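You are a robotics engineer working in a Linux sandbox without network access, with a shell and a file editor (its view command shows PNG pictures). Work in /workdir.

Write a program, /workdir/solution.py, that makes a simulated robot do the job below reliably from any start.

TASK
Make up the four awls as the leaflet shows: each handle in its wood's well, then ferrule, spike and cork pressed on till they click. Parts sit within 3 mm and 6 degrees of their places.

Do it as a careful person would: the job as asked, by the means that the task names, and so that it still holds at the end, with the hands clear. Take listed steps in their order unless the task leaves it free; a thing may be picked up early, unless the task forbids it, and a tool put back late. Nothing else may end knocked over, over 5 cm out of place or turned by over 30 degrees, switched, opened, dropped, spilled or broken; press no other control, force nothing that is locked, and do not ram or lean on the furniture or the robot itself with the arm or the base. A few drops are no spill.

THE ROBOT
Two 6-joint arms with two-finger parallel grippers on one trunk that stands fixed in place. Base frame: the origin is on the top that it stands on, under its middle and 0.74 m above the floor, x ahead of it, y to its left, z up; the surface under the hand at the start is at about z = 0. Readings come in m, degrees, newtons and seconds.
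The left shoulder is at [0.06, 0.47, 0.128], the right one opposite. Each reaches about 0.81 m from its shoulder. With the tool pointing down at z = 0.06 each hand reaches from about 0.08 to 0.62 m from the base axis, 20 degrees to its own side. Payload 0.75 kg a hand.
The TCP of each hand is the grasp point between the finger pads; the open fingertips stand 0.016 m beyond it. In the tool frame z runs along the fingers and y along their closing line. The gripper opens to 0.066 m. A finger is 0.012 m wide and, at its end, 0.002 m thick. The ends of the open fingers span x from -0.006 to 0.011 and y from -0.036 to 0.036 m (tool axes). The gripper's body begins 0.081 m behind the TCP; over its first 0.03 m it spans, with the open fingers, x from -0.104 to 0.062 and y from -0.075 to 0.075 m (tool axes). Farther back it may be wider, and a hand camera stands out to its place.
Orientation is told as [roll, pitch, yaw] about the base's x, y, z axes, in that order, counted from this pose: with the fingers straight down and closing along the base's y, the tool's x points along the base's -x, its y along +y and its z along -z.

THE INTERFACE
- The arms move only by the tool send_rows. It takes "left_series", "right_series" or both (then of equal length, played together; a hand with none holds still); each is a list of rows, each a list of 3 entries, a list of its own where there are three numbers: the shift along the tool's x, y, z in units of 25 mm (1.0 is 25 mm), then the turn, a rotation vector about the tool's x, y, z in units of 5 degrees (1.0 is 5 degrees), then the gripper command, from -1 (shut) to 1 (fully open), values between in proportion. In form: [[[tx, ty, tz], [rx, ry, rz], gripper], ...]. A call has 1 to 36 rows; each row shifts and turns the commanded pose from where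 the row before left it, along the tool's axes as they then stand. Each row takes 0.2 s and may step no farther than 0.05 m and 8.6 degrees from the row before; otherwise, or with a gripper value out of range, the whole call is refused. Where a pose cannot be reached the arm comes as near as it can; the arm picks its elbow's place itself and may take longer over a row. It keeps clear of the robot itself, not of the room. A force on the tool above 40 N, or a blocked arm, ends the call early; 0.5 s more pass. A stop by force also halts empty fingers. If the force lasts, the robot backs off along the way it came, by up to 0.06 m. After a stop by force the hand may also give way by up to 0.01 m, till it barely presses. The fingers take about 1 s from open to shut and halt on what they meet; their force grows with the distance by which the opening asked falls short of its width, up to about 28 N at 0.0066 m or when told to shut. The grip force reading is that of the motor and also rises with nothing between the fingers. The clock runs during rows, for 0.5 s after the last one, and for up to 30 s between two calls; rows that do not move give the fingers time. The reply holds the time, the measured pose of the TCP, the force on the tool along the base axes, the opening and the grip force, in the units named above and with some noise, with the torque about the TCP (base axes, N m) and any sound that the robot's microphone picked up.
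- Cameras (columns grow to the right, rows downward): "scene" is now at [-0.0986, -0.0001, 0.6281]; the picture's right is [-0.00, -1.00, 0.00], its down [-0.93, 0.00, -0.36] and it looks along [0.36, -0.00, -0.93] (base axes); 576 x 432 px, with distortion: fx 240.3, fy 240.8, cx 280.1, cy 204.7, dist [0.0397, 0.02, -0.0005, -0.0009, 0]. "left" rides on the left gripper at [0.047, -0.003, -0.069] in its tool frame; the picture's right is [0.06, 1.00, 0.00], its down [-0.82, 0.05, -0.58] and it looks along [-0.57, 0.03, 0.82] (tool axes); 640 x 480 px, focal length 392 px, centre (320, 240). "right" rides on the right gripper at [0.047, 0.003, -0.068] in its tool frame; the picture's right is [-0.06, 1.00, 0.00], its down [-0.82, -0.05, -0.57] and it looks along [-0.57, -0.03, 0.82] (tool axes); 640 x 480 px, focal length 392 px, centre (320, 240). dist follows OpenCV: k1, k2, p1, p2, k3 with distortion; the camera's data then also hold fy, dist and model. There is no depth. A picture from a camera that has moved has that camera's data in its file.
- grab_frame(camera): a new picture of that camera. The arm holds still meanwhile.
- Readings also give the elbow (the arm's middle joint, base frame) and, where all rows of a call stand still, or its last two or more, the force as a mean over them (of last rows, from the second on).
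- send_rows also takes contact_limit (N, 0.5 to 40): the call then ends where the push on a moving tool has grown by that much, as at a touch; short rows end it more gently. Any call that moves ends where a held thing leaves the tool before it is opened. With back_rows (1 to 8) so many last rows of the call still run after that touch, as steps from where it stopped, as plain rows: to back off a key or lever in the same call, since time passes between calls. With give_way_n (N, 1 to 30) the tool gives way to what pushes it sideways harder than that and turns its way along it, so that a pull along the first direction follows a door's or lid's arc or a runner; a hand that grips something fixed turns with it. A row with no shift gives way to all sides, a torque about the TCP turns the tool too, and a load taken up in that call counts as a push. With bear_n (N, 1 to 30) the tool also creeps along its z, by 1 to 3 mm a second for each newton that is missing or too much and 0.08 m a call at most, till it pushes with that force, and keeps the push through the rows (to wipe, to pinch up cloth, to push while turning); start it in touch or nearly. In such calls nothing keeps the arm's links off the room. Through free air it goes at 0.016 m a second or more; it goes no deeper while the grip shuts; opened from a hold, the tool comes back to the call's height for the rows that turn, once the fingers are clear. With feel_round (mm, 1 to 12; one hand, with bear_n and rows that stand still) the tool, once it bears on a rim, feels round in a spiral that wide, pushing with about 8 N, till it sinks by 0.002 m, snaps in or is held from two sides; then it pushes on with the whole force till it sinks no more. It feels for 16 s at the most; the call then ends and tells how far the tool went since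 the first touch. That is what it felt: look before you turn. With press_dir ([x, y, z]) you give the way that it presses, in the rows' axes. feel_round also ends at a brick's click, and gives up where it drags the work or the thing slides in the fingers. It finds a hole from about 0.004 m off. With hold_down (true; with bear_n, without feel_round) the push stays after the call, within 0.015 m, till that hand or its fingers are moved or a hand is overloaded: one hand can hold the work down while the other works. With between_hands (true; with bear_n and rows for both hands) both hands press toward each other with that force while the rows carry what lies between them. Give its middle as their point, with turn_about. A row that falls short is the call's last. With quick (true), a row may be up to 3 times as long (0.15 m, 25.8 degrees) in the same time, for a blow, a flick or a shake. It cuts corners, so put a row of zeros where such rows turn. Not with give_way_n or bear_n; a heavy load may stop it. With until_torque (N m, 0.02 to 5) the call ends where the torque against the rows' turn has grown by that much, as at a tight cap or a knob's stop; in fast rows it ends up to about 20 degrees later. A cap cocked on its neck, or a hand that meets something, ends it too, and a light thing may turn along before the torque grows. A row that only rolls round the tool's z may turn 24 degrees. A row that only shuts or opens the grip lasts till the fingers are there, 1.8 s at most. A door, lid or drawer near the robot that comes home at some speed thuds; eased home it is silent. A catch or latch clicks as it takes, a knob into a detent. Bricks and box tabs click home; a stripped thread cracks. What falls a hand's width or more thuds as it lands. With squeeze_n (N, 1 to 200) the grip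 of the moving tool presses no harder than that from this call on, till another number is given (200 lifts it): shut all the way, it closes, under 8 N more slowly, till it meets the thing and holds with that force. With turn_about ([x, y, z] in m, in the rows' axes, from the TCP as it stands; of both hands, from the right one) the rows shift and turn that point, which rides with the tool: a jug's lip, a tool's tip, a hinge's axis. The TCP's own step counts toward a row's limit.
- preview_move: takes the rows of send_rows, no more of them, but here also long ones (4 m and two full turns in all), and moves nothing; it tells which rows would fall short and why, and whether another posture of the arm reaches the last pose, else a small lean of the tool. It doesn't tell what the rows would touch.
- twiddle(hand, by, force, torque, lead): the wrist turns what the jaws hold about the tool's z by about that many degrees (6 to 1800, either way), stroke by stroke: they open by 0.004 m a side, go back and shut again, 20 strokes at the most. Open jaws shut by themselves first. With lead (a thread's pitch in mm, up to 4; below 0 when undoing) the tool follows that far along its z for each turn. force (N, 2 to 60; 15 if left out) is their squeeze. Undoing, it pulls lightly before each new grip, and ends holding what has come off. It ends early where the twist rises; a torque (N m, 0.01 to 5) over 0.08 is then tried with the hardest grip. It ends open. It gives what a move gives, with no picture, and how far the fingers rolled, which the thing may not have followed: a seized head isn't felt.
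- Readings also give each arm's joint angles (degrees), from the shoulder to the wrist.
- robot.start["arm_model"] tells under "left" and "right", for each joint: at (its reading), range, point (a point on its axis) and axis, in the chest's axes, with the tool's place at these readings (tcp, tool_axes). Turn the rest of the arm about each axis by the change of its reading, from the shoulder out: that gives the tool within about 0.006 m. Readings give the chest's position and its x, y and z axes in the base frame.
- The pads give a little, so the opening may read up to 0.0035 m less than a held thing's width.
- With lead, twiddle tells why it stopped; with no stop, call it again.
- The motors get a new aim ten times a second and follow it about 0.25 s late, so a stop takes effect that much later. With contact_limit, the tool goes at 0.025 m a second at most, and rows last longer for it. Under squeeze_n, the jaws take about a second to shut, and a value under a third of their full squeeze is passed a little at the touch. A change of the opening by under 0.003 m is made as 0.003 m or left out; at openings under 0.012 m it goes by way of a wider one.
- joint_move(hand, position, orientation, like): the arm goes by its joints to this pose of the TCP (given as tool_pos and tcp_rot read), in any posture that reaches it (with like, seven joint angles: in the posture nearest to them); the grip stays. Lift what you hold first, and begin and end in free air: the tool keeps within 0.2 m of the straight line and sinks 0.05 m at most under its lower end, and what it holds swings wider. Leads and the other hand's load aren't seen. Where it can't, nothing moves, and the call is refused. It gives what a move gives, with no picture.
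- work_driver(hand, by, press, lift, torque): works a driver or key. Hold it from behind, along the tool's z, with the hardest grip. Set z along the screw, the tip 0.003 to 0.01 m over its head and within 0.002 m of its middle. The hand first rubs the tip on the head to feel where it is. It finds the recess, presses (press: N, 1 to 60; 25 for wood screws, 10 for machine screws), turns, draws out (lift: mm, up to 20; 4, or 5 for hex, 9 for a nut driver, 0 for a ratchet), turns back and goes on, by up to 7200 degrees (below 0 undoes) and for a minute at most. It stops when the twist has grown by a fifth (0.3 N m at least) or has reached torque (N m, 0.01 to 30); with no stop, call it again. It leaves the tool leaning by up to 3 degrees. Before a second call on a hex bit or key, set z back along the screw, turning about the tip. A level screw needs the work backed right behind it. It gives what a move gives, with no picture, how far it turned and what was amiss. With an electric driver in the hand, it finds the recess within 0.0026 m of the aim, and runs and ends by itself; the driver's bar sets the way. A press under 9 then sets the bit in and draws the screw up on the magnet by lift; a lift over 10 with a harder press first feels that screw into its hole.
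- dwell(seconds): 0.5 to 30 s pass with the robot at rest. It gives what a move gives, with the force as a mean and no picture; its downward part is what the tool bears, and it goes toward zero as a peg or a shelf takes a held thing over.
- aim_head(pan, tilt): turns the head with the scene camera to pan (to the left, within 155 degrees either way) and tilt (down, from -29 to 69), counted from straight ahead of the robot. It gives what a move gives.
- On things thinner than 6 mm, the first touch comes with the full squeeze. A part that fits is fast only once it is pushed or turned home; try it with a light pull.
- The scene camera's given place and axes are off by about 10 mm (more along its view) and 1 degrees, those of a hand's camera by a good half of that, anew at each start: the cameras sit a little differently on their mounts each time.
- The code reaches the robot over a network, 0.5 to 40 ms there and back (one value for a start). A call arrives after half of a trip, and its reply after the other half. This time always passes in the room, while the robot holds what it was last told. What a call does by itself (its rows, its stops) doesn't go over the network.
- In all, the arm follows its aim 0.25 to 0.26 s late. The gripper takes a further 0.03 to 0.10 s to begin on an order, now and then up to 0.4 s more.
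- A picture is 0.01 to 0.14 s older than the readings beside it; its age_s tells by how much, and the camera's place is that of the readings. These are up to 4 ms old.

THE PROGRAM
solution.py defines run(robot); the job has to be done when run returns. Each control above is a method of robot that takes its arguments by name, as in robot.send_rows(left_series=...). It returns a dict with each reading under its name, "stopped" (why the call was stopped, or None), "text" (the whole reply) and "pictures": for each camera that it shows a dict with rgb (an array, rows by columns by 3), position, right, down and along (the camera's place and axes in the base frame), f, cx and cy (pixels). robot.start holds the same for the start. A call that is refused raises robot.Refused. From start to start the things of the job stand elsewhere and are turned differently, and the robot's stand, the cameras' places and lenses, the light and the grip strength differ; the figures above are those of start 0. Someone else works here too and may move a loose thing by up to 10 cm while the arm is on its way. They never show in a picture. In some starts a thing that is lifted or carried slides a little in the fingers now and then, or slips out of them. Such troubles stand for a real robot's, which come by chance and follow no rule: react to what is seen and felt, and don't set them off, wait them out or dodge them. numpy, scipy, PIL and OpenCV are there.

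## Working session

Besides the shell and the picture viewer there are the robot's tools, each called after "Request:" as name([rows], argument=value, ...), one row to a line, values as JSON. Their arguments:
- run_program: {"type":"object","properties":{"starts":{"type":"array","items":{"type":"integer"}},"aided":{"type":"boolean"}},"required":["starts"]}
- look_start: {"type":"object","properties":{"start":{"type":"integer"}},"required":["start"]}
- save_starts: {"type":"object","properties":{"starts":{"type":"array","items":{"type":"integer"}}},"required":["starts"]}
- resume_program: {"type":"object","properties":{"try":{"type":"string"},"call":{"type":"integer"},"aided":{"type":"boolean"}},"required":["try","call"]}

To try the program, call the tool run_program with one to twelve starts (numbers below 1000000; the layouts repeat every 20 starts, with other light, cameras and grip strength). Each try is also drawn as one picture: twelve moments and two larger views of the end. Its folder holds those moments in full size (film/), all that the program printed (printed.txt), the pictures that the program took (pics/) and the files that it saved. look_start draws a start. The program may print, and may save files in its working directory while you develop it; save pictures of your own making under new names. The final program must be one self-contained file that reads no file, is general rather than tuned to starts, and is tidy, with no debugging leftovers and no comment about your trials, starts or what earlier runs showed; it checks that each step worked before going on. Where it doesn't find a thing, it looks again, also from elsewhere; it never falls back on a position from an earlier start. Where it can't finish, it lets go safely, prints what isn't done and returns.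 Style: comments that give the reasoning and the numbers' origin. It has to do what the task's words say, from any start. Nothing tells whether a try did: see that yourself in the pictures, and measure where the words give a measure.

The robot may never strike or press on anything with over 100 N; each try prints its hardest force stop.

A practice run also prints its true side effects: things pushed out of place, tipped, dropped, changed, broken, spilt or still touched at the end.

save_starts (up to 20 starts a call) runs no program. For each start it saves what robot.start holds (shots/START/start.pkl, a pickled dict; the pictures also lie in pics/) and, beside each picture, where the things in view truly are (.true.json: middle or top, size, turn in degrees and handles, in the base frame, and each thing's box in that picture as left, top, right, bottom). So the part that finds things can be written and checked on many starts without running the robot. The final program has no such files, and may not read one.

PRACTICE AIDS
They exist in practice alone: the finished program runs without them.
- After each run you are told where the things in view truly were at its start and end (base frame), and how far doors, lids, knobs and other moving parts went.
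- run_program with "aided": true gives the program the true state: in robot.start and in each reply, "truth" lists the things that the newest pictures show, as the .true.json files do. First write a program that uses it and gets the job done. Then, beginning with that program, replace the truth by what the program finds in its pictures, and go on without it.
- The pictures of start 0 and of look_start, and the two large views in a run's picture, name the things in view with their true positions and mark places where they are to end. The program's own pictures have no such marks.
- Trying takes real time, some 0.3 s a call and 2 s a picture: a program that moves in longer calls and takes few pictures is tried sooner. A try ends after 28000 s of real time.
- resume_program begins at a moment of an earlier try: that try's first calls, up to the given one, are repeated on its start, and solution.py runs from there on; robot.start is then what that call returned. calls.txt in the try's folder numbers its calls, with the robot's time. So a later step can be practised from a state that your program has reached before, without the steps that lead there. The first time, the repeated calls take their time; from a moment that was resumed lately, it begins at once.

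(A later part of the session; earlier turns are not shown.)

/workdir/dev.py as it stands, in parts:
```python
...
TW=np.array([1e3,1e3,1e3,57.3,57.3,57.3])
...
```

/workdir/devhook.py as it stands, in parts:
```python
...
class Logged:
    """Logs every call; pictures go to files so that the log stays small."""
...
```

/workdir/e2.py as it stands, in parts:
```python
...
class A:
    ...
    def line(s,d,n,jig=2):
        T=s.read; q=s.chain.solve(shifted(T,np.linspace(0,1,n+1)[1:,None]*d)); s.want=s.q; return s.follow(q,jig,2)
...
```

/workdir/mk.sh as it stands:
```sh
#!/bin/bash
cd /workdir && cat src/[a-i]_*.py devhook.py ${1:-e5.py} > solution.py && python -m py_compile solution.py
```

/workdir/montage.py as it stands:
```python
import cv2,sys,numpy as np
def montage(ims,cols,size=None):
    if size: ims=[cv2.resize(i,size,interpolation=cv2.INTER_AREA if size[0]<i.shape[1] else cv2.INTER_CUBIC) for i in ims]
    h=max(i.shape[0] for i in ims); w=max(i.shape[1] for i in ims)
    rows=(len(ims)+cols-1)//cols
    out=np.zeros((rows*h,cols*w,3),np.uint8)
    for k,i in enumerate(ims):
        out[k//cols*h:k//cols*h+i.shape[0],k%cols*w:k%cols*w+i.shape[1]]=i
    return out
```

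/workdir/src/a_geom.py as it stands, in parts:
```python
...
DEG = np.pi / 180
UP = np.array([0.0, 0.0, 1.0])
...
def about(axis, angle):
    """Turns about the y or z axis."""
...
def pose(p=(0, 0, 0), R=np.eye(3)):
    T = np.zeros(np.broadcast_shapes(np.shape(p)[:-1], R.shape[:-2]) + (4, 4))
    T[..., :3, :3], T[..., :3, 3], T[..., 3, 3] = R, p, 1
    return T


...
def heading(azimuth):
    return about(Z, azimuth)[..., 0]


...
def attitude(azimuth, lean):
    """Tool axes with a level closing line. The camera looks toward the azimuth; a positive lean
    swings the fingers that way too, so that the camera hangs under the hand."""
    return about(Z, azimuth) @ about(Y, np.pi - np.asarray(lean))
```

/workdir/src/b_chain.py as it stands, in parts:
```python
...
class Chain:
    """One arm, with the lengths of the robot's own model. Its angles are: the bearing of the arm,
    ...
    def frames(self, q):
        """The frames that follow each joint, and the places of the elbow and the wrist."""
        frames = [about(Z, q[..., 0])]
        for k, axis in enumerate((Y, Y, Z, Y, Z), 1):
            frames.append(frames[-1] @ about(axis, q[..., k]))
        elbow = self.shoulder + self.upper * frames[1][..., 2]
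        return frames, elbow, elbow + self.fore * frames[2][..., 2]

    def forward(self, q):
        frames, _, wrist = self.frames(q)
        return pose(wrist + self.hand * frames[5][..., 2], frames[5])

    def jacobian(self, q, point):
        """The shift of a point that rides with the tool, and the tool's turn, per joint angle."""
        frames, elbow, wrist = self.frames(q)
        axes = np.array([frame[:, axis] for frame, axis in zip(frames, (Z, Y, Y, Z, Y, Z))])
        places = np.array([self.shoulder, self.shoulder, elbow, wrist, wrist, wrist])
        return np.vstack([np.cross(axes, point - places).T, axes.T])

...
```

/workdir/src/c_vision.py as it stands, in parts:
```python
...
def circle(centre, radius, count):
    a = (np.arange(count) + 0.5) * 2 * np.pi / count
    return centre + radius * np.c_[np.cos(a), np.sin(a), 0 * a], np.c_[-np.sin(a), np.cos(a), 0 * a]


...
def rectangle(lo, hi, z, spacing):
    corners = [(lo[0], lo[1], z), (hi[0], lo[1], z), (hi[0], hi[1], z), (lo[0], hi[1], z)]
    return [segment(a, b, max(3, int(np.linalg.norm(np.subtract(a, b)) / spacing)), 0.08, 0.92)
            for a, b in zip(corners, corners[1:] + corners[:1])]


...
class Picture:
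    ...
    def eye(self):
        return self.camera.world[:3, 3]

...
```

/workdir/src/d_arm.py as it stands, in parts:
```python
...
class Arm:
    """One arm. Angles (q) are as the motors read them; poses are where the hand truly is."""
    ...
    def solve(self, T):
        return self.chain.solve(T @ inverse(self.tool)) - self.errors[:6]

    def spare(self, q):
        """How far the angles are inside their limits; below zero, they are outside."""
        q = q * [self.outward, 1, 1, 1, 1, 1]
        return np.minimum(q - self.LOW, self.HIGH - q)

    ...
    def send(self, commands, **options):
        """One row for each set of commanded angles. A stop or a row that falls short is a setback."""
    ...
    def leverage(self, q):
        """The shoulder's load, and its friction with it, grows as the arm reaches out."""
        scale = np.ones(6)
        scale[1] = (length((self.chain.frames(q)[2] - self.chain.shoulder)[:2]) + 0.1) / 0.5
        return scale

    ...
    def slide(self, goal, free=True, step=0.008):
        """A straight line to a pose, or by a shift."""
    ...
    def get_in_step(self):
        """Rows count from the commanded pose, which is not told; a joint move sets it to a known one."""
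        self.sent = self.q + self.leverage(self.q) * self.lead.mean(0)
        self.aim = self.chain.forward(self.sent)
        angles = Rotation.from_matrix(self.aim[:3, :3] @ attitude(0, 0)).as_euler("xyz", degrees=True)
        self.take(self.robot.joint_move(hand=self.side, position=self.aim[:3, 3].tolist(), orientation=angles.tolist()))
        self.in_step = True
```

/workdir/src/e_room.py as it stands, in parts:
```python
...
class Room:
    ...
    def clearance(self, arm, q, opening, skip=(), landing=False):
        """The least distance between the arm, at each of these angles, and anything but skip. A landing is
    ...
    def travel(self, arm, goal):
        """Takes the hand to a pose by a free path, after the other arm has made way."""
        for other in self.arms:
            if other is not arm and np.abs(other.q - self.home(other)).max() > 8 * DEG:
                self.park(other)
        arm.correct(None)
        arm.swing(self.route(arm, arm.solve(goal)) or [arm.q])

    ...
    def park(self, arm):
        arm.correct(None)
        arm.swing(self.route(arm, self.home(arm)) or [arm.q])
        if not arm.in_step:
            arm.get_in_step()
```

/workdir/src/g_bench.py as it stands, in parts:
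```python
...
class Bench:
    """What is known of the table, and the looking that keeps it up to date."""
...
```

```bash
cd /workdir && cat > e6.py <<'E'
def run(robot):
    robot=Logged(robot); b=Bench(robot); rng=np.random.default_rng(int(abs(robot.start['left_tool_pos'][0])*1e4)); data=[]
    try:
        for arm in b.arms:
            arm.slide(arm.chain.shoulder + 0.24 * heading(arm.q[0]) + 0.15 * UP - arm.hand.T[:3, 3], free=False, step=0.03)
            arm.get_in_step(); b.room.park(arm)
        for k in range(16):
            arm=b.arms[k//8]
            while True:
                p=np.array([rng.uniform(0.1,0.3),arm.outward*rng.uniform(-0.15,0.4),rng.uniform(0.15,0.2)])
                T=pose(p,attitude(rng.uniform(-np.pi,np.pi),rng.uniform(-45,50)*DEG)); q=arm.solve(T)
                if arm.spare(q).min()>3*DEG and b.room.clearance(arm,q[None],0.066,landing=True)[0]>0.05 and arm.chain.frames(q)[2][0]<0.36 and (k%2 or q[2]<55*DEG): break
            arm.lead=arm.LEAD.copy(); b.room.travel(arm,T)
            for i in range(22):
                half=arm.leverage(q)*(arm.LEAD[0]-arm.LEAD[1])/2+np.radians([0.35,0.5,0.5,0.5,0.5,0.5])
                cmd=arm.q+np.clip(0.5*(q-arm.q),-half/2,half/2)+arm.leverage(q)*arm.LEAD.mean(0)+half*rng.uniform(-1,1,6)
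                rock=np.r_[np.zeros(5),1*DEG]; q0=arm.q; prev=arm.sent; t0=robot.last['t']
                if i%7==6: cmd=arm.sent; arm.send([cmd]*6); mode=1
                else: arm.send([cmd,cmd+rock,cmd,cmd]); mode=0
                data.append(dict(k=k,side=arm.side,q0=q0,prev=prev,cmd=cmd,q1=arm.q,mode=mode,dt=robot.last['t']-t0,ja=robot.last[arm.side+'_joint angles'],f=robot.last[arm.side+'_force'],tq=robot.last[arm.side+'_wrist_torque']))
    except Exception: traceback.print_exc(file=sys.stdout)
    finally:
        pickle.dump(data,open('data.pkl','wb')); print('spent',robot.spent,len(robot.log),robot.last['t']); print(' '*2700)
E
./mk.sh e6.py
```

```text
(no output)
```

Request:
run_program(starts=[14,5,17], aided=true)

```text
start 14: the program ran to its end; ended at 598 s after 378 calls; force stops 0; side effects: none; picture: runs/026_start14/film.png
truly, at the start (base frame, m): blackwood handle middle [0.318, 0.258, 0.04], turned 23.0 degrees; boxwood handle middle [0.452, -0.081, 0.04], turned 9.0 degrees; padauk handle middle [0.384, 0.182, 0.04], turned -139.0 degrees; purpleheart handle middle [0.284, 0.419, 0.04], turned 128.0 degrees; brass ferrule middle [0.426, -0.018, 0.007], turned 155.0 degrees; steel spike middle [0.328, -0.255, 0.052], turned 60.0 degrees; cork guard middle [0.137, -0.123, 0.008], turned -175.0 degrees; brass ferrule middle [0.445, 0.06, 0.007], turned -117.0 degrees; steel spike middle [0.308, -0.289, 0.052], turned 60.0 degrees; cork guard middle [0.492, -0.193, 0.008], turned -19.0 degrees; brass ferrule middle [0.16, 0.096, 0.007], turned -131.0 degrees; steel spike middle [0.288, -0.324, 0.052], turned 60.0 degrees; cork guard middle [0.469, -0.132, 0.008], turned -29.0 degrees; brass ferrule middle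 [0.483, 0.133, 0.007], turned 49.0 degrees; steel spike middle [0.268, -0.358, 0.052], turned 60.0 degrees; cork guard middle [0.555, -0.385, 0.008], turned 123.0 degrees
truly, at the end (base frame, m): blackwood handle middle [0.318, 0.258, 0.04], turned 23.0 degrees; boxwood handle middle [0.452, -0.081, 0.04], turned 9.0 degrees; padauk handle middle [0.384, 0.182, 0.04], turned -139.0 degrees; purpleheart handle middle [0.284, 0.419, 0.04], turned 128.0 degrees; brass ferrule middle [0.426, -0.018, 0.007], turned 155.0 degrees; steel spike middle [0.328, -0.255, 0.052], turned 60.0 degrees; cork guard middle [0.137, -0.123, 0.008], turned -175.0 degrees; brass ferrule middle [0.445, 0.06, 0.007], turned -117.0 degrees; steel spike middle [0.308, -0.289, 0.052], turned 60.0 degrees; cork guard middle [0.492, -0.193, 0.008], turned -19.0 degrees; brass ferrule middle [0.16, 0.096, 0.007], turned -131.0 degrees; steel spike middle [0.288, -0.324, 0.052], turned 60.0 degrees; cork guard middle [0.469, -0.132, 0.008], turned -29.0 degrees; brass ferrule middle [0.483, 0.133, 0.007], turned 49.0 degrees; steel spike middle [0.268, -0.358, 0.052], turned 60.0 degrees; cork guard middle [0.555, -0.385, 0.008], turned 123.0 degrees

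start 5: the program ran to its end; ended at 593 s after 377 calls; force stops 0; side effects: none; picture: runs/026_start5/film.png
truly, at the start (base frame, m): blackwood handle middle [0.187, 0.273, 0.04], turned -124.0 degrees; boxwood handle middle [0.231, 0.01, 0.04], turned -136.0 degrees; padauk handle middle [0.446, 0.432, 0.04], turned 145.0 degrees; purpleheart handle middle [0.393, 0.293, 0.04], turned -149.0 degrees; brass ferrule middle [0.464, 0.246, 0.007], turned 140.0 degrees; steel spike middle [0.417, -0.28, 0.052], turned 93.0 degrees; cork guard middle [0.11, -0.152, 0.008], turned -109.0 degrees; brass ferrule middle [0.363, 0.225, 0.007], turned -56.0 degrees; steel spike middle [0.419, -0.32, 0.052], turned 93.0 degrees; cork guard middle [0.482, -0.086, 0.008], turned -27.0 degrees; brass ferrule middle [0.278, 0.127, 0.007], turned -18.0 degrees; steel spike middle [0.421, -0.36, 0.052], turned 93.0 degrees; cork guard middle [0.316, -0.2, 0.008], turned 135.0 degrees; brass ferrule middle [0.438, 0.03, 0.007], turned 92.0 degrees; steel spike middle [0.422, -0.4, 0.052], turned 93.0 degrees; cork guard middle [0.263, -0.257, 0.008], turned 74.0 degrees
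truly, at the end (base frame, m): blackwood handle middle [0.187, 0.273, 0.04], turned -124.0 degrees; boxwood handle middle [0.231, 0.01, 0.04], turned -136.0 degrees; padauk handle middle [0.446, 0.432, 0.04], turned 145.0 degrees; purpleheart handle middle [0.393, 0.293, 0.04], turned -149.0 degrees; brass ferrule middle [0.464, 0.246, 0.007], turned 140.0 degrees; cork guard middle [0.11, -0.152, 0.008], turned -109.0 degrees; brass ferrule middle [0.363, 0.225, 0.007], turned -56.0 degrees; cork guard middle [0.482, -0.086, 0.008], turned -27.0 degrees; brass ferrule middle [0.278, 0.127, 0.007], turned -18.0 degrees; cork guard middle [0.316, -0.2, 0.008], turned 135.0 degrees; brass ferrule middle [0.438, 0.03, 0.007], turned 92.0 degrees; cork guard middle [0.263, -0.257, 0.008], turned 74.0 degrees; drilled spike block middle [0.42, -0.34, 0.014], turned -87.0 degrees; leaflet middle [0.631, -0.002, 0.133], turned -91.0 degrees

start 17: the program ran to its end; ended at 589 s after 378 calls; force stops 0; side effects: none; picture: runs/026_start17/film.png
truly, at the start (base frame, m): blackwood handle middle [0.268, -0.02, 0.04], turned 104.0 degrees; boxwood handle middle [0.157, 0.172, 0.04], turned 0.0 degrees; padauk handle middle [0.342, 0.2, 0.04], turned 45.0 degrees; purpleheart handle middle [0.221, 0.355, 0.04], turned -159.0 degrees; brass ferrule middle [0.472, 0.089, 0.007], turned -59.0 degrees; steel spike middle [0.37, -0.292, 0.052], turned 130.0 degrees; cork guard middle [0.134, -0.248, 0.008], turned -178.0 degrees; brass ferrule middle [0.264, 0.056, 0.007], turned -121.0 degrees; steel spike middle [0.396, -0.323, 0.052], turned 130.0 degrees; cork guard middle [0.202, -0.1, 0.008], turned 130.0 degrees; brass ferrule middle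 [0.447, -0.139, 0.007], turned 75.0 degrees; steel spike middle [0.421, -0.354, 0.052], turned 130.0 degrees; cork guard middle [0.124, -0.322, 0.008], turned 170.0 degrees; brass ferrule middle [0.22, -0.014, 0.007], turned -50.0 degrees; steel spike middle [0.447, -0.385, 0.052], turned 130.0 degrees; cork guard middle [0.311, -0.198, 0.008], turned 167.0 degrees
truly, at the end (base frame, m): blackwood handle middle [0.268, -0.02, 0.04], turned 104.0 degrees; boxwood handle middle [0.157, 0.172, 0.04], turned 0.0 degrees; padauk handle middle [0.342, 0.2, 0.04], turned 45.0 degrees; purpleheart handle middle [0.221, 0.355, 0.04], turned -159.0 degrees; brass ferrule middle [0.472, 0.089, 0.007], turned -59.0 degrees; steel spike middle [0.37, -0.292, 0.052], turned 130.0 degrees; cork guard middle [0.134, -0.248, 0.008], turned -178.0 degrees; brass ferrule middle [0.264, 0.056, 0.007], turned -121.0 degrees; steel spike middle [0.396, -0.323, 0.052], turned 130.0 degrees; cork guard middle [0.202, -0.1, 0.008], turned 130.0 degrees; brass ferrule middle [0.447, -0.139, 0.007], turned 75.0 degrees; steel spike middle [0.421, -0.354, 0.052], turned 130.0 degrees; cork guard middle [0.124, -0.322, 0.008], turned 170.0 degrees; brass ferrule middle [0.22, -0.014, 0.007], turned -50.0 degrees; cork guard middle [0.311, -0.198, 0.008], turned 167.0 degrees; drilled spike block middle [0.408, -0.339, 0.014], turned -50.0 degrees
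```

```bash
cd /workdir; cat > plot.py <<'E'
import cv2,numpy as np
COL=[(200,0,0),(0,140,0),(0,0,220),(0,160,200),(180,0,180),(180,160,0),(90,90,90),(0,0,0)]
def scatter(x,y,c=None,xr=None,yr=None,size=(320,260),title='',step=(0.5,0.5)):
    x,y=np.asarray(x),np.asarray(y); xr=xr or (x.min(),x.max()); yr=yr or (y.min(),y.max()); im=np.full((size[1],size[0],3),255,'u1')
    f=lambda a,b:(int((a-xr[0])/(xr[1]-xr[0])*(size[0]-1)),int((yr[1]-b)/(yr[1]-yr[0])*(size[1]-1)))
    for g in np.arange(np.ceil(xr[0]/step[0])*step[0],xr[1],step[0]): cv2.line(im,f(g,yr[0]),f(g,yr[1]),(120,)*3 if abs(g)<1e-9 else (225,)*3)
    for g in np.arange(np.ceil(yr[0]/step[1])*step[1],yr[1],step[1]): cv2.line(im,f(xr[0],g),f(xr[1],g),(120,)*3 if abs(g)<1e-9 else (225,)*3)
    for i in range(len(x)): cv2.circle(im,f(x[i],y[i]),2,COL[int(c[i])%8] if c is not None else COL[0],-1)
    cv2.putText(im,title,(4,14),0,0.45,(0,0,0),1); cv2.rectangle(im,(0,0),(size[0]-1,size[1]-1),(0,0,0)); return im
E
cat > t_j.py <<'E'
from dev import *
from plot import *
ims=[]
for s in (14,5,17):
  D=pickle.load(open(f'runs/026_start{s}/data.pkl','rb'))
  for side in ('left',) if s!=14 else ('left','right'):
    d=[e for e in D if e['side']==side and e['mode']==0]
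    q0,q1,cmd=[np.array([e[k] for e in d])/DEG for k in ('q0','q1','cmd')]; k=[e['k'] for e in d]
    for j in range(6):
        ims.append(scatter(cmd[:,j]-q0[:,j],q1[:,j]-q0[:,j],k,(-3.5,1) if j==1 else (-1.8,1) if j==2 else (-1.2,1.2),(-1.1,1.1),title=f'{s} {side} j{j}'))
cv2.imwrite('v/m.png',montage(ims,6))
E
python t_j.py
```

```text
(no output)
```

View /workdir/v/m.png

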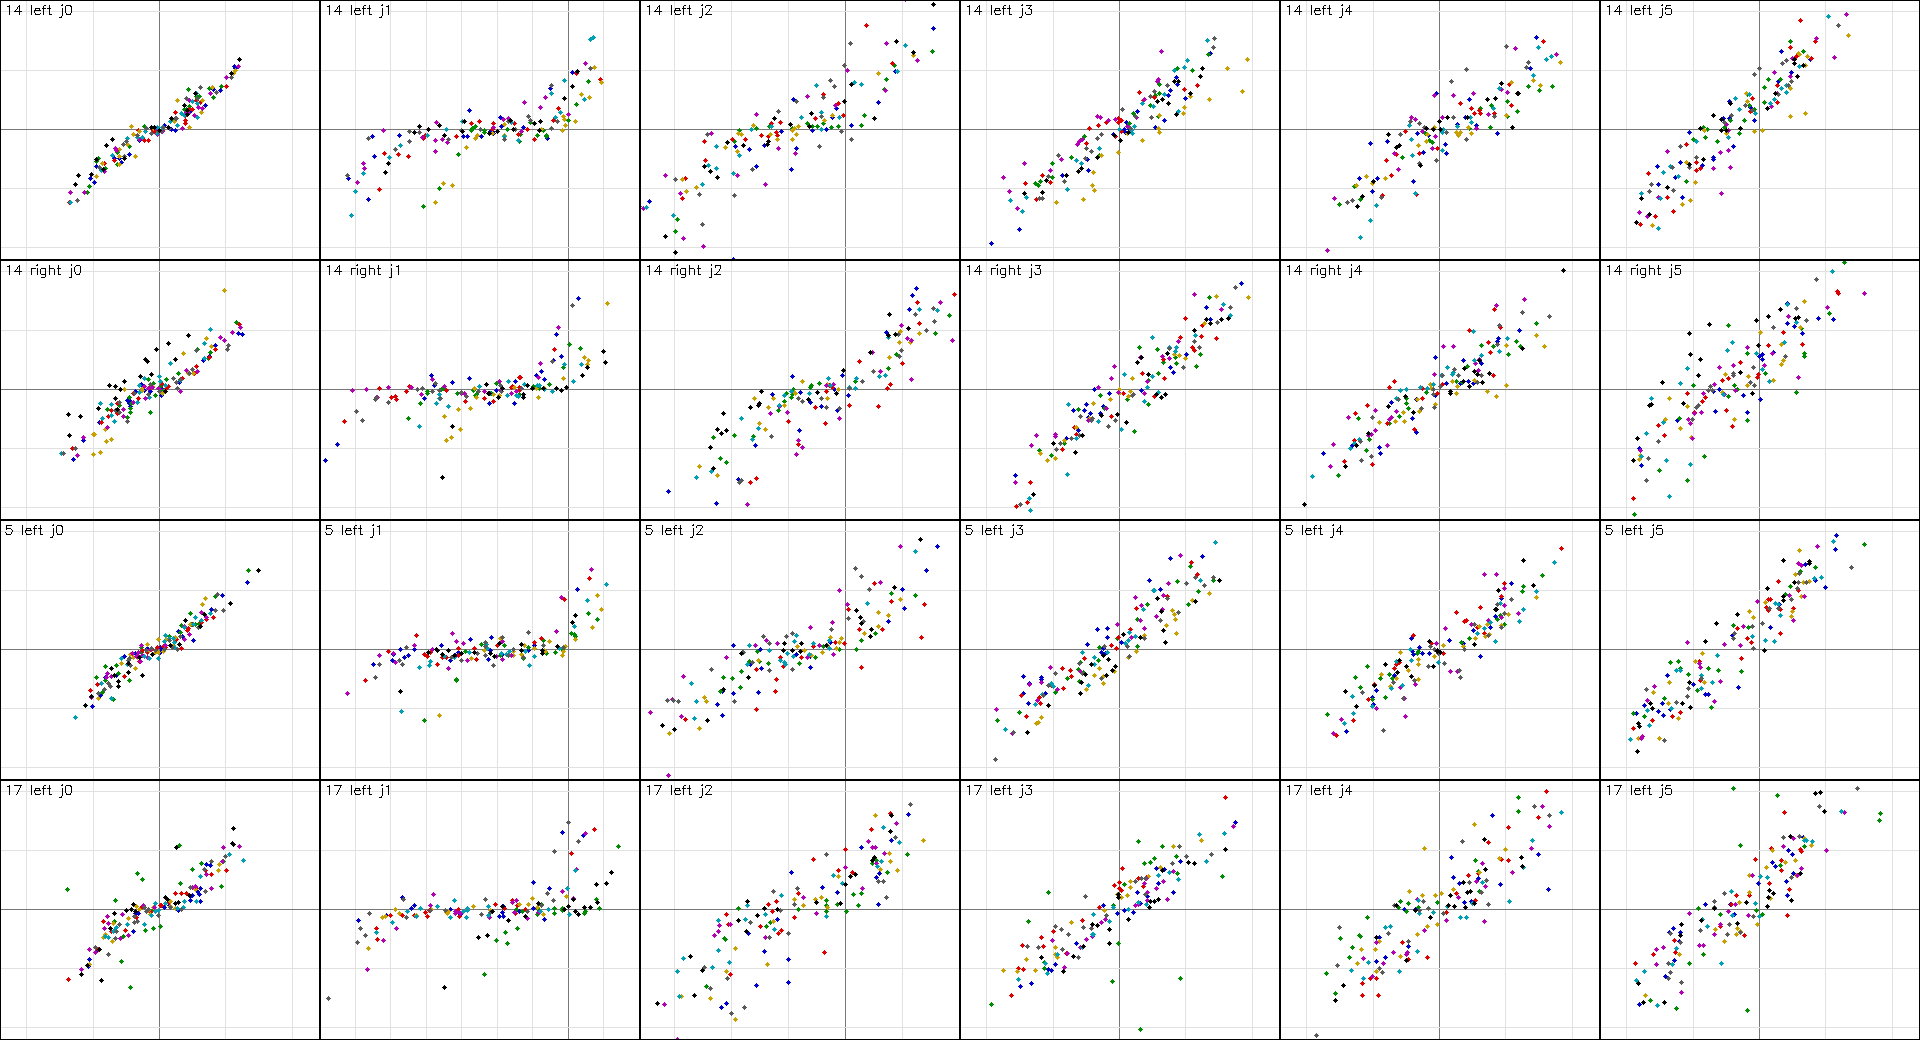

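```bash
cd /workdir && cat > t_j2.py <<'E'
from dev import *
from plot import *
from scipy.optimize import least_squares
st=pickle.load(open('shots/0/start.pkl','rb')); ch=Chain(st['arm_model']['left'],np.array(st['chest position']))
np.set_printoptions(precision=2)
for s in (14,5,17):
  D=pickle.load(open(f'runs/026_start{s}/data.pkl','rb'))
  d=[e for e in D if e['mode']==1]; x=np.array([e['q1']-e['q0'] for e in d])/DEG
  print(s,'still',x.std(0), 'dt',np.unique([round(e['dt'],1) for e in D]))
  for k in range(16):
    d=[e for e in D if e['k']==k and e['mode']==0]
    q0,q1,cmd=[np.array([e[k] for e in d])/DEG for k in ('q0','q1','cmd')]
    u=cmd-q0; y=q1-q0; P=[];R=[]
    for j in range(6):
        best=min((least_squares(lambda p:(np.maximum(u[:,j]-p[0],0)+np.minimum(u[:,j]-p[1],0))-y[:,j],[m+.1,m-w]) for m in np.percentile(u[:,j],[60,80]) for w in (.3,1.5)),key=lambda r:r.cost)
        P.append(best.x);R.append(best.fun)
    R=np.array(R).T; J=ch.jacobian(q0.mean(0)*DEG,ch.forward(q0.mean(0)*DEG)[:3,3]); c=R*DEG@J.T*TW
    ja=np.array([e['ja'] for e in d])[:,[0,1,3,4,5,6]]; dj=np.abs(np.diff(ja,axis=0))-np.abs(np.diff(q1,axis=0))
    if s!=5: print(k,q0.mean(0).round(),'\n    hi',np.array(P)[:,0],'lo',np.array(P)[:,1],'res',R.std(0),'cart',c.std(0),'vs ja',dj.std(0))
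E
python t_j2.py | cut -c1-200
```

```text
14 still [0.03 0.05 0.09 0.05 0.10 0.07] dt [1.20 1.30 1.40 1.50 1.60 1.70 1.80]
0 [-69.00  50.00  29.00  14.00 110.00  56.00] 
    hi [ 0.09 -0.41 -0.15  0.10  0.15 -0.27] lo [-0.07 -2.53 -0.58  0.03 -0.09 -0.25] res [0.04 0.12 0.27 0.08 0.18 0.15] cart [0.36 0.53 0.89 0.14 0.11 0.13] vs ja [0.03 0.06 0.15 0.05 0.11 0.04]
1 [-52.00  10.00  96.00  -2.00 112.00  -2.00] 
    hi [ 0.03 -0.10  0.02  0.01  0.35 -0.29] lo [-0.10 -1.35 -0.78 -0.14 -0.04 -0.34] res [0.07 0.04 0.07 0.08 0.08 0.10] cart [0.34 0.26 0.31 0.06 0.14 0.09] vs ja [0.05 0.04 0.06 0.04 0.04 0.05]
2 [-71.00  36.00  56.00 -19.00  68.00  46.00] 
    hi [ 0.07 -0.23 -0.44  0.02  0.16 -0.32] lo [-0.07 -2.19 -0.97 -0.16  0.06 -0.17] res [0.05 0.10 0.19 0.09 0.17 0.15] cart [0.45 0.31 0.96 0.12 0.07 0.12] vs ja [0.05 0.06 0.08 0.05 0.08 0.07]
3 [ -66.00    5.00  109.00   42.00   77.00 -112.00] 
    hi [ 0.07 -0.03 -0.15  0.37  0.30 -0.15] lo [-0.10 -1.24 -0.87  0.21 -0.06 -0.11] res [0.08 0.06 0.07 0.09 0.06 0.19] cart [0.36 0.44 0.42 0.11 0.12 0.11] vs ja [0.06 0.05 0.07 0.06 0.06 0.06]
4 [-63.00  47.00  40.00 -26.00  77.00  60.00] 
    hi [ 0.09 -0.40 -0.37 -0.11  0.13 -0.22] lo [-0.10 -2.56 -0.80 -0.25 -0.12 -0.12] res [0.05 0.13 0.30 0.11 0.17 0.16] cart [0.42 0.62 1.67 0.20 0.12 0.12] vs ja [0.04 0.07 0.12 0.07 0.08 0.05]
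5 [-67.00  48.00  38.00   1.00 112.00   5.00] 
    hi [ 0.06 -0.35 -0.18  0.03  0.17 -0.24] lo [-0.10 -2.40 -0.83 -0.04  0.10 -0.25] res [0.05 0.12 0.14 0.10 0.14 0.13] cart [0.50 0.45 0.80 0.17 0.12 0.10] vs ja [0.04 0.05 0.08 0.07 0.08 0.07]
6 [-71.00  43.00  46.00  -6.00  71.00  15.00] 
    hi [ 0.03 -0.32 -0.35 -0.01  0.01 -0.31] lo [-0.10 -2.73 -0.78 -0.07 -0.06 -0.28] res [0.05 0.10 0.28 0.08 0.20 0.11] cart [0.44 0.47 1.22 0.14 0.08 0.09] vs ja [0.04 0.06 0.10 0.08 0.07 0.07]
7 [-68.00  41.00  48.00  -1.00  91.00 -68.00] 
    hi [ 0.03 -0.32 -0.17  0.12  0.24 -0.21] lo [-0.17 -2.23 -0.75 -0.02 -0.08 -0.27] res [0.06 0.04 0.15 0.08 0.13 0.11] cart [0.44 0.46 0.76 0.13 0.10 0.10] vs ja [0.04 0.05 0.09 0.05 0.07 0.06]
8 [  63.00   49.00   37.00    3.00  101.00 -150.00] 
    hi [ 0.10 -0.51 -0.09  0.13  0.08 -0.18] lo [-0.13 -2.80 -0.43 -0.04 -0.06 -0.29] res [0.04 0.08 0.16 0.09 0.14 0.15] cart [0.41 0.24 0.90 0.10 0.09 0.15] vs ja [0.04 0.06 0.12 0.06 0.09 0.05]
9 [ 42.00   3.00 108.00  27.00  47.00 125.00] 
    hi [ 0.02 -0.26  0.24  0.16  0.11 -0.07] lo [-0.10 -1.97 -0.50 -0.03 -0.12 -0.18] res [0.08 0.04 0.08 0.17 0.09 0.27] cart [0.37 0.51 0.60 0.12 0.10 0.17] vs ja [0.05 0.04 0.05 0.10 0.06 0.10]
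10 [ 68.00  38.00  53.00  13.00  76.00 133.00] 
    hi [ 0.09 -0.57  0.18  0.14 -0.03 -0.20] lo [-0.15 -2.89 -0.07  0.12 -0.24 -0.33] res [0.03 0.06 0.16 0.11 0.18 0.14] cart [0.42 0.52 0.78 0.17 0.09 0.13] vs ja [0.04 0.05 0.07 0.04 0.08 0.05]
11 [  48.00  -11.00  111.00    6.00   94.00 -157.00] 
    hi [-0.02 -0.03  0.11  0.12  0.36 -0.19] lo [-0.06 -1.31 -0.50  0.01 -0.06 -0.35] res [0.12 0.09 0.09 0.07 0.09 0.15] cart [0.37 0.44 0.39 0.07 0.09 0.12] vs ja [0.05 0.07 0.07 0.04 0.06 0.06]
12 [ 70.00  43.00  47.00 -12.00  88.00 -99.00] 
    hi [ 0.08 -0.59  0.17  0.04 -0.12 -0.18] lo [-0.09 -3.03 -0.13 -0.08 -0.18 -0.30] res [0.04 0.04 0.21 0.12 0.15 0.15] cart [0.41 0.42 1.16 0.13 0.13 0.13] vs ja [0.04 0.06 0.12 0.05 0.08 0.06]
13 [ 55.00  -5.00 110.00  12.00  49.00 -24.00] 
    hi [-0.04 -0.09  0.08  0.12 -0.03 -0.33] lo [-0.19 -1.76 -0.49  0.14 -0.22 -0.34] res [0.08 0.07 0.09 0.17 0.08 0.27] cart [0.49 0.43 0.52 0.09 0.12 0.16] vs ja [0.05 0.06 0.06 0.08 0.06 0.12]
14 [  63.00   38.00   50.00    9.00  107.00 -148.00] 
    hi [ 0.08 -0.55  0.12  0.15  0.06 -0.27] lo [-0.13 -2.68 -0.13  0.09 -0.09 -0.30] res [0.06 0.06 0.12 0.09 0.12 0.12] cart [0.46 0.39 0.60 0.15 0.12 0.10] vs ja [0.04 0.05 0.07 0.06 0.09 0.04]
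15 [ 25.00 -21.00 122.00   4.00  64.00 -15.00] 
    hi [-0.24  0.16 -0.09  0.19  0.13 -0.48] lo [-0.37 -1.17 -0.69  0.13 -0.12 -0.60] res [0.11 0.07 0.09 0.14 0.09 0.23] cart [0.43 0.42 0.51 0.10 0.13 0.16] vs ja [0.05 0.04 0.07 0.07 0.07 0.09]
5 still [0.03 0.05 0.08 0.04 0.05 0.07] dt [1.30 1.40 1.50 1.70 1.80]
17 still [0.04 0.06 0.08 0.08 0.07 0.10] dt [1.20 1.30 1.40 1.60 1.70 1.80]
0 [ -68.00   44.00   39.00    4.00  103.00 -145.00] 
    hi [ 0.12 -0.46 -0.09  0.08  0.16 -0.17] lo [-0.09 -2.85 -0.27 -0.05 -0.12 -0.33] res [0.06 0.10 0.25 0.07 0.23 0.13] cart [0.55 0.68 1.34 0.22 0.09 0.13] vs ja [0.04 0.06 0.09 0.05 0.08 0.05]
1 [-56.00 -40.00 134.00  -5.00  41.00   8.00] 
    hi [-0.10  0.31 -0.01  0.49 -0.12 -0.34] lo [-1.50 -0.65 -0.78 -0.32 -0.34 -0.19] res [0.32 0.06 0.10 0.43 0.12 0.64] cart [0.96 0.65 0.67 0.20 0.27 0.24] vs ja [0.12 0.04 0.04 0.22 0.04 0.22]
2 [ -65.00   40.00   49.00  -21.00   83.00 -110.00] 
    hi [ 0.06 -0.37 -0.36 -0.16 -0.04 -0.19] lo [-0.15 -2.59 -0.62 -0.23  0.15 -0.38] res [0.06 0.07 0.25 0.10 0.11 0.20] cart [0.44 0.72 1.16 0.16 0.12 0.16] vs ja [0.05 0.05 0.12 0.05 0.08 0.07]
3 [ -67.00   34.00   60.00  -17.00   59.00 -146.00] 
    hi [ 0.09 -0.14 -0.11 -0.09 -0.09 -0.17] lo [-0.16 -2.52 -0.45 -0.19 -0.13 -0.08] res [0.04 0.04 0.19 0.07 0.19 0.13] cart [0.43 0.52 1.16 0.15 0.10 0.10] vs ja [0.04 0.04 0.06 0.06 0.07 0.06]
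4 [-61.00  35.00  52.00   5.00 102.00  28.00] 
    hi [ 0.07 -0.22 -0.19  0.09  0.11 -0.16] lo [-0.17 -2.30 -0.75 -0.02 -0.02 -0.23] res [0.08 0.08 0.19 0.09 0.14 0.16] cart [0.62 0.67 0.83 0.14 0.10 0.13] vs ja [0.03 0.07 0.07 0.06 0.08 0.05]
5 [ -62.00   35.00   53.00    1.00   94.00 -159.00] 
    hi [ 0.13 -0.11 -0.19  0.11  0.20 -0.15] lo [-0.15 -2.44 -0.82 -0.05 -0.07 -0.21] res [0.05 0.07 0.14 0.08 0.14 0.15] cart [0.44 0.49 0.73 0.16 0.10 0.14] vs ja [0.05 0.05 0.07 0.04 0.08 0.04]
6 [-66.00  51.00  37.00 -11.00  72.00  28.00] 
    hi [ 0.07 -0.50 -0.08 -0.00  0.01 -0.20] lo [-0.10 -2.70 -0.46 -0.20 -0.14 -0.26] res [0.06 0.10 0.24 0.13 0.21 0.17] cart [0.60 0.52 1.29 0.17 0.14 0.17] vs ja [0.04 0.04 0.08 0.07 0.09 0.03]
7 [-43.00 -15.00 115.00   6.00  61.00 161.00] 
    hi [-0.04  0.29 -0.22  0.17  0.06 -0.17] lo [-0.14 -1.01 -0.80 -0.00 -0.11 -0.26] res [0.14 0.05 0.09 0.10 0.15 0.21] cart [0.53 0.44 0.53 0.11 0.09 0.13] vs ja [0.06 0.04 0.05 0.06 0.07 0.09]
8 [ 56.00  40.00  53.00  39.00  76.00 -79.00] 
    hi [ 0.10 -0.64  0.15  0.34 -0.11 -0.31] lo [-0.08 -2.74 -0.22  0.15 -0.18 -0.25] res [0.06 0.07 0.28 0.09 0.22 0.15] cart [0.60 0.66 1.51 0.19 0.15 0.13] vs ja [0.02 0.05 0.07 0.05 0.09 0.07]
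9 [  46.00   17.00   88.00   22.00   83.00 -115.00] 
    hi [ 0.09 -0.19  0.07  0.27  0.12 -0.20] lo [-0.05 -1.80 -0.60  0.09  0.00 -0.18] res [0.07 0.06 0.13 0.08 0.10 0.15] cart [0.49 0.44 0.73 0.12 0.12 0.13] vs ja [0.04 0.06 0.07 0.06 0.08 0.07]
10 [ 66.00  54.00  31.00  26.00  76.00 -55.00] 
    hi [ 0.12 -0.94  0.41  0.26 -0.31 -0.29] lo [-0.06 -2.99  0.19  0.21 -0.60 -0.32] res [0.06 0.09 0.34 0.07 0.21 0.16] cart [0.55 0.52 2.00 0.18 0.09 0.10] vs ja [0.03 0.06 0.12 0.06 0.07 0.05]
11 [ 53.00  18.00  86.00 -18.00 101.00 145.00] 
    hi [ 0.23 -0.19  0.12 -0.00  0.21 -0.13] lo [ 0.09 -1.99 -0.47 -0.15 -0.14 -0.05] res [0.08 0.06 0.17 0.08 0.11 0.14] cart [0.39 0.49 0.56 0.09 0.12 0.11] vs ja [0.05 0.04 0.05 0.06 0.05 0.05]
12 [ 56.00  37.00  53.00  10.00 113.00  26.00] 
    hi [ 0.12 -0.33  0.12  0.15  0.13 -0.13] lo [-0.10 -2.47 -0.40  0.09 -0.09 -0.26] res [0.05 0.06 0.13 0.08 0.10 0.15] cart [0.39 0.39 0.49 0.12 0.08 0.13] vs ja [0.04 0.06 0.06 0.06 0.05 0.06]
13 [ 56.00  -6.00 105.00   5.00  63.00 -16.00] 
    hi [ 0.14 -0.13  0.04  0.06 -0.01 -0.24] lo [-0.02 -1.42 -0.61 -0.07 -0.16 -0.06] res [0.09 0.03 0.06 0.15 0.13 0.22] cart [0.49 0.45 0.38 0.10 0.14 0.19] vs ja [0.06 0.06 0.05 0.05 0.04 0.10]
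14 [ 70.00  46.00  44.00 -10.00 117.00 -22.00] 
    hi [ 0.14 -0.50  0.03  0.08  0.03 -0.09] lo [-0.04 -2.49 -0.30 -0.07 -0.09 -0.14] res [0.07 0.08 0.15 0.08 0.16 0.18] cart [0.48 0.42 0.63 0.12 0.12 0.15] vs ja [0.03 0.06 0.11 0.04 0.10 0.06]
15 [ 29.00  -2.00 113.00  39.00  59.00 -85.00] 
    hi [ 0.07 -0.26  0.14  0.29  0.04 -0.21] lo [-0.02 -1.64 -0.41  0.23 -0.20 -0.26] res [0.10 0.05 0.11 0.11 0.13 0.23] cart [0.63 0.42 0.53 0.10 0.15 0.15] vs ja [0.04 0.05 0.05 0.07 0.06 0.07]
```

```bash
cd /workdir && cat > t_j3.py <<'E'
from dev import *
from plot import *
st=pickle.load(open('shots/0/start.pkl','rb')); CH={s:Chain(st['arm_model'][s],np.array(st['chest position'])) for s in ('left','right')}
ims=[]
for s in (14,17):
  D=pickle.load(open(f'runs/026_start{s}/data.pkl','rb'))
  for side in ('left','right'):
    d=[e for e in D if e['side']==side]; ch=CH[side]
    tau=np.array([ch.jacobian(e['q1'],ch.forward(e['q1'])[:3,3]).T@np.r_[e['f'],e['tq']] for e in d])
    u=np.array([e['cmd']-e['q1'] for e in d])/DEG; k=[e['k'] for e in d]
    for j in range(6):
        ims.append(scatter(u[:,j],-tau[:,j]/Arm.STIFFNESS[j]/DEG,k,(-3.2,.4) if j==1 else (-1.4,.6) if j==2 else (-.8,.8),(-1.5,1.5) if j==1 else (-.8,.8),title=f'{s} {side} j{j}'))
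cv2.imwrite('v/m.png',montage(ims,6))
E
python t_j3.py
```

```text
(no output)
```

View /workdir/v/m.png

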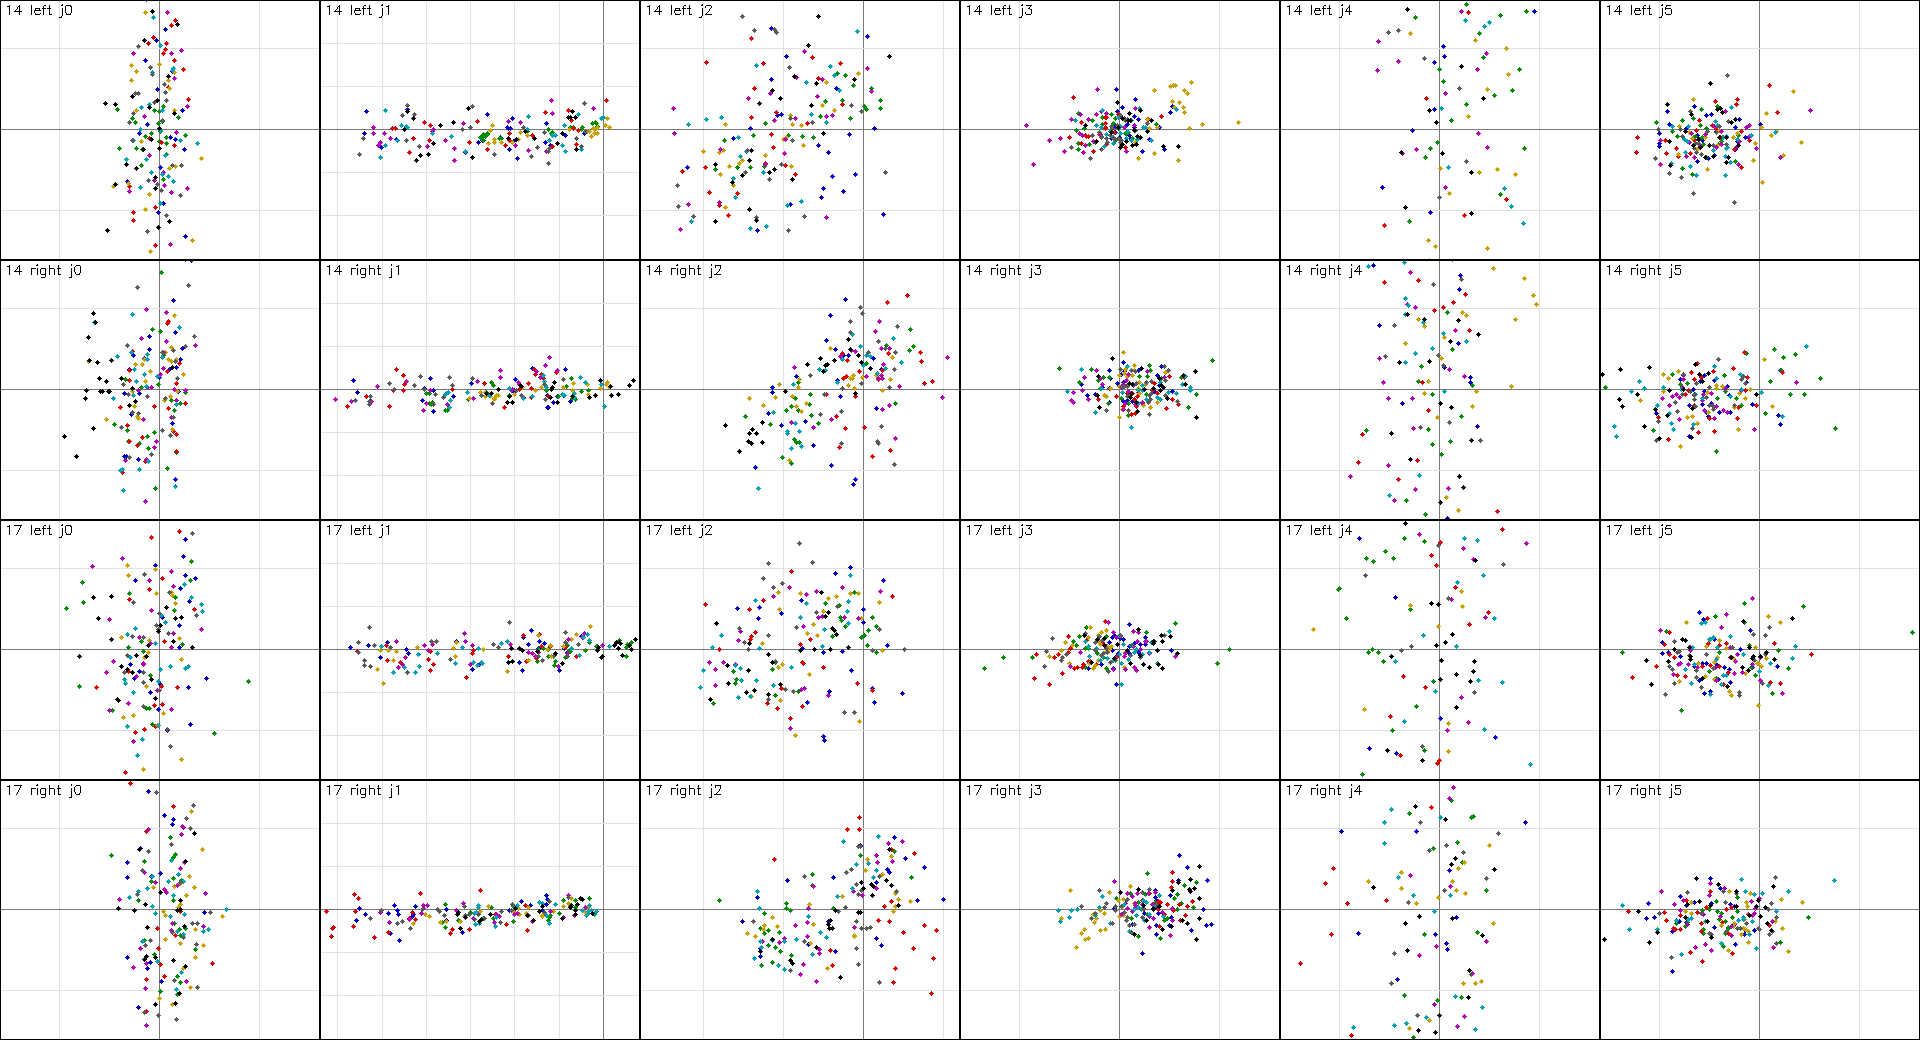

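```bash
cd /workdir && cat > t_j4.py <<'E'
from dev import *
from plot import *
from scipy.optimize import least_squares
st=pickle.load(open('shots/0/start.pkl','rb')); CH={s:Chain(st['arm_model'][s],np.array(st['chest position'])) for s in ('left','right')}
X=[];Yr=[];K=[];far=[]
for s in (14,5,17):
  D=pickle.load(open(f'runs/026_start{s}/data.pkl','rb'))
  for k in range(16):
    d=[e for e in D if e['k']==k and e['mode']==0]; ch=CH[d[0]['side']]
    q0,q1,cmd,prev=[np.array([e[k] for e in d])/DEG for k in ('q0','q1','cmd','prev')]
    u=cmd-q0; y=q1-q0; R=[]
    for j in range(6):
        best=min((least_squares(lambda p:y[:,j]-(np.maximum(u[:,j]-p[0]-abs(p[1]),0)+np.minimum(u[:,j]-p[0]+abs(p[1]),0)),[m-w,w]) for m in np.percentile(u[:,j],[60,80]) for w in (.15,.8)),key=lambda r:r.cost)
        R.append(best.fun)
    R=np.array(R).T; qm=q0.mean(0)*DEG; J=ch.jacobian(qm,ch.forward(qm)[:3,3]); B=np.kron(np.eye(2),about(Z,qm[0]).T)
    X.append(np.c_[prev-cmd,(prev-cmd)*DEG@J.T@B.T*TW]); Yr.append(np.c_[R,R*DEG@J.T@B.T*TW]); K+=[k]*len(d); far+=[qm[2]<60*DEG]*len(d)
X=np.vstack(X);Yr=np.vstack(Yr); far=np.array(far)
for m in (far,~far):
    A=np.linalg.lstsq(X[m,:6],Yr[m,:6],rcond=None)[0]; print(A.T,Yr[m,:6].std(0),(Yr[m,:6]-X[m,:6]@A).std(0)); print(np.corrcoef(Yr[m,:6].T))
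    print('lag1',[round(np.corrcoef(Yr[m,j][1:],Yr[m,j][:-1])[0,1],2) for j in range(6)])
ims=[scatter(X[:,j],Yr[:,j],far*2,(-2,2),(-.8,.8),title=f'j{j}') for j in range(6)]+[scatter(X[:,6+j],Yr[:,6+j],far*2,(-20,20) if j<3 else (-2,2),(-3,3) if j<3 else (-.6,.6),title=f'c{j}',step=(5,1) if j<3 else (.5,.2)) for j in range(6)]
cv2.imwrite('v/m.png',montage(ims,6))
E
python t_j4.py
```

```text
[[ 0.00  0.00 -0.00 -0.01 -0.00 -0.00]
 [-0.03 -0.00  0.00 -0.02 -0.01 -0.00]
 [ 0.01 -0.01  0.01  0.00  0.01  0.01]
 [ 0.01  0.00  0.00  0.01 -0.01 -0.00]
 [-0.02  0.02  0.01 -0.02 -0.01 -0.02]
 [ 0.01  0.01 -0.02 -0.01  0.02 -0.03]] [0.05 0.08 0.20 0.09 0.16 0.15] [0.05 0.08 0.20 0.09 0.16 0.15]
[[ 1.00 -0.02  0.07 -0.33 -0.03  0.35]
 [-0.02  1.00 -0.44 -0.02  0.39 -0.01]
 [ 0.07 -0.44  1.00  0.03 -0.66  0.01]
 [-0.33 -0.02  0.03  1.00 -0.04 -0.22]
 [-0.03  0.39 -0.66 -0.04  1.00  0.10]
 [ 0.35 -0.01  0.01 -0.22  0.10  1.00]]
lag1 [np.float64(0.1), np.float64(-0.22), np.float64(0.07), np.float64(-0.06), np.float64(-0.02), np.float64(0.02)]
[[-0.03 -0.00  0.01 -0.02  0.00 -0.01]
 [ 0.00  0.00 -0.00  0.00 -0.00  0.00]
 [ 0.01 -0.00  0.00  0.00  0.01  0.01]
 [-0.00  0.01  0.01  0.02 -0.02  0.01]
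 [-0.02  0.01  0.01 -0.01  0.00 -0.00]
 [-0.02 -0.01 -0.00 -0.05  0.01 -0.05]] [0.11 0.06 0.10 0.14 0.11 0.23] [0.10 0.06 0.10 0.14 0.11 0.23]
[[ 1.00  0.06  0.01 -0.53 -0.07  0.64]
 [ 0.06  1.00 -0.26 -0.04  0.07  0.11]
 [ 0.01 -0.26  1.00  0.00 -0.45 -0.01]
 [-0.53 -0.04  0.00  1.00  0.04 -0.66]
 [-0.07  0.07 -0.45  0.04  1.00 -0.04]
 [ 0.64  0.11 -0.01 -0.66 -0.04  1.00]]
lag1 [np.float64(0.24), np.float64(-0.09), np.float64(0.09), np.float64(-0.07), np.float64(0.05), np.float64(0.12)]
```

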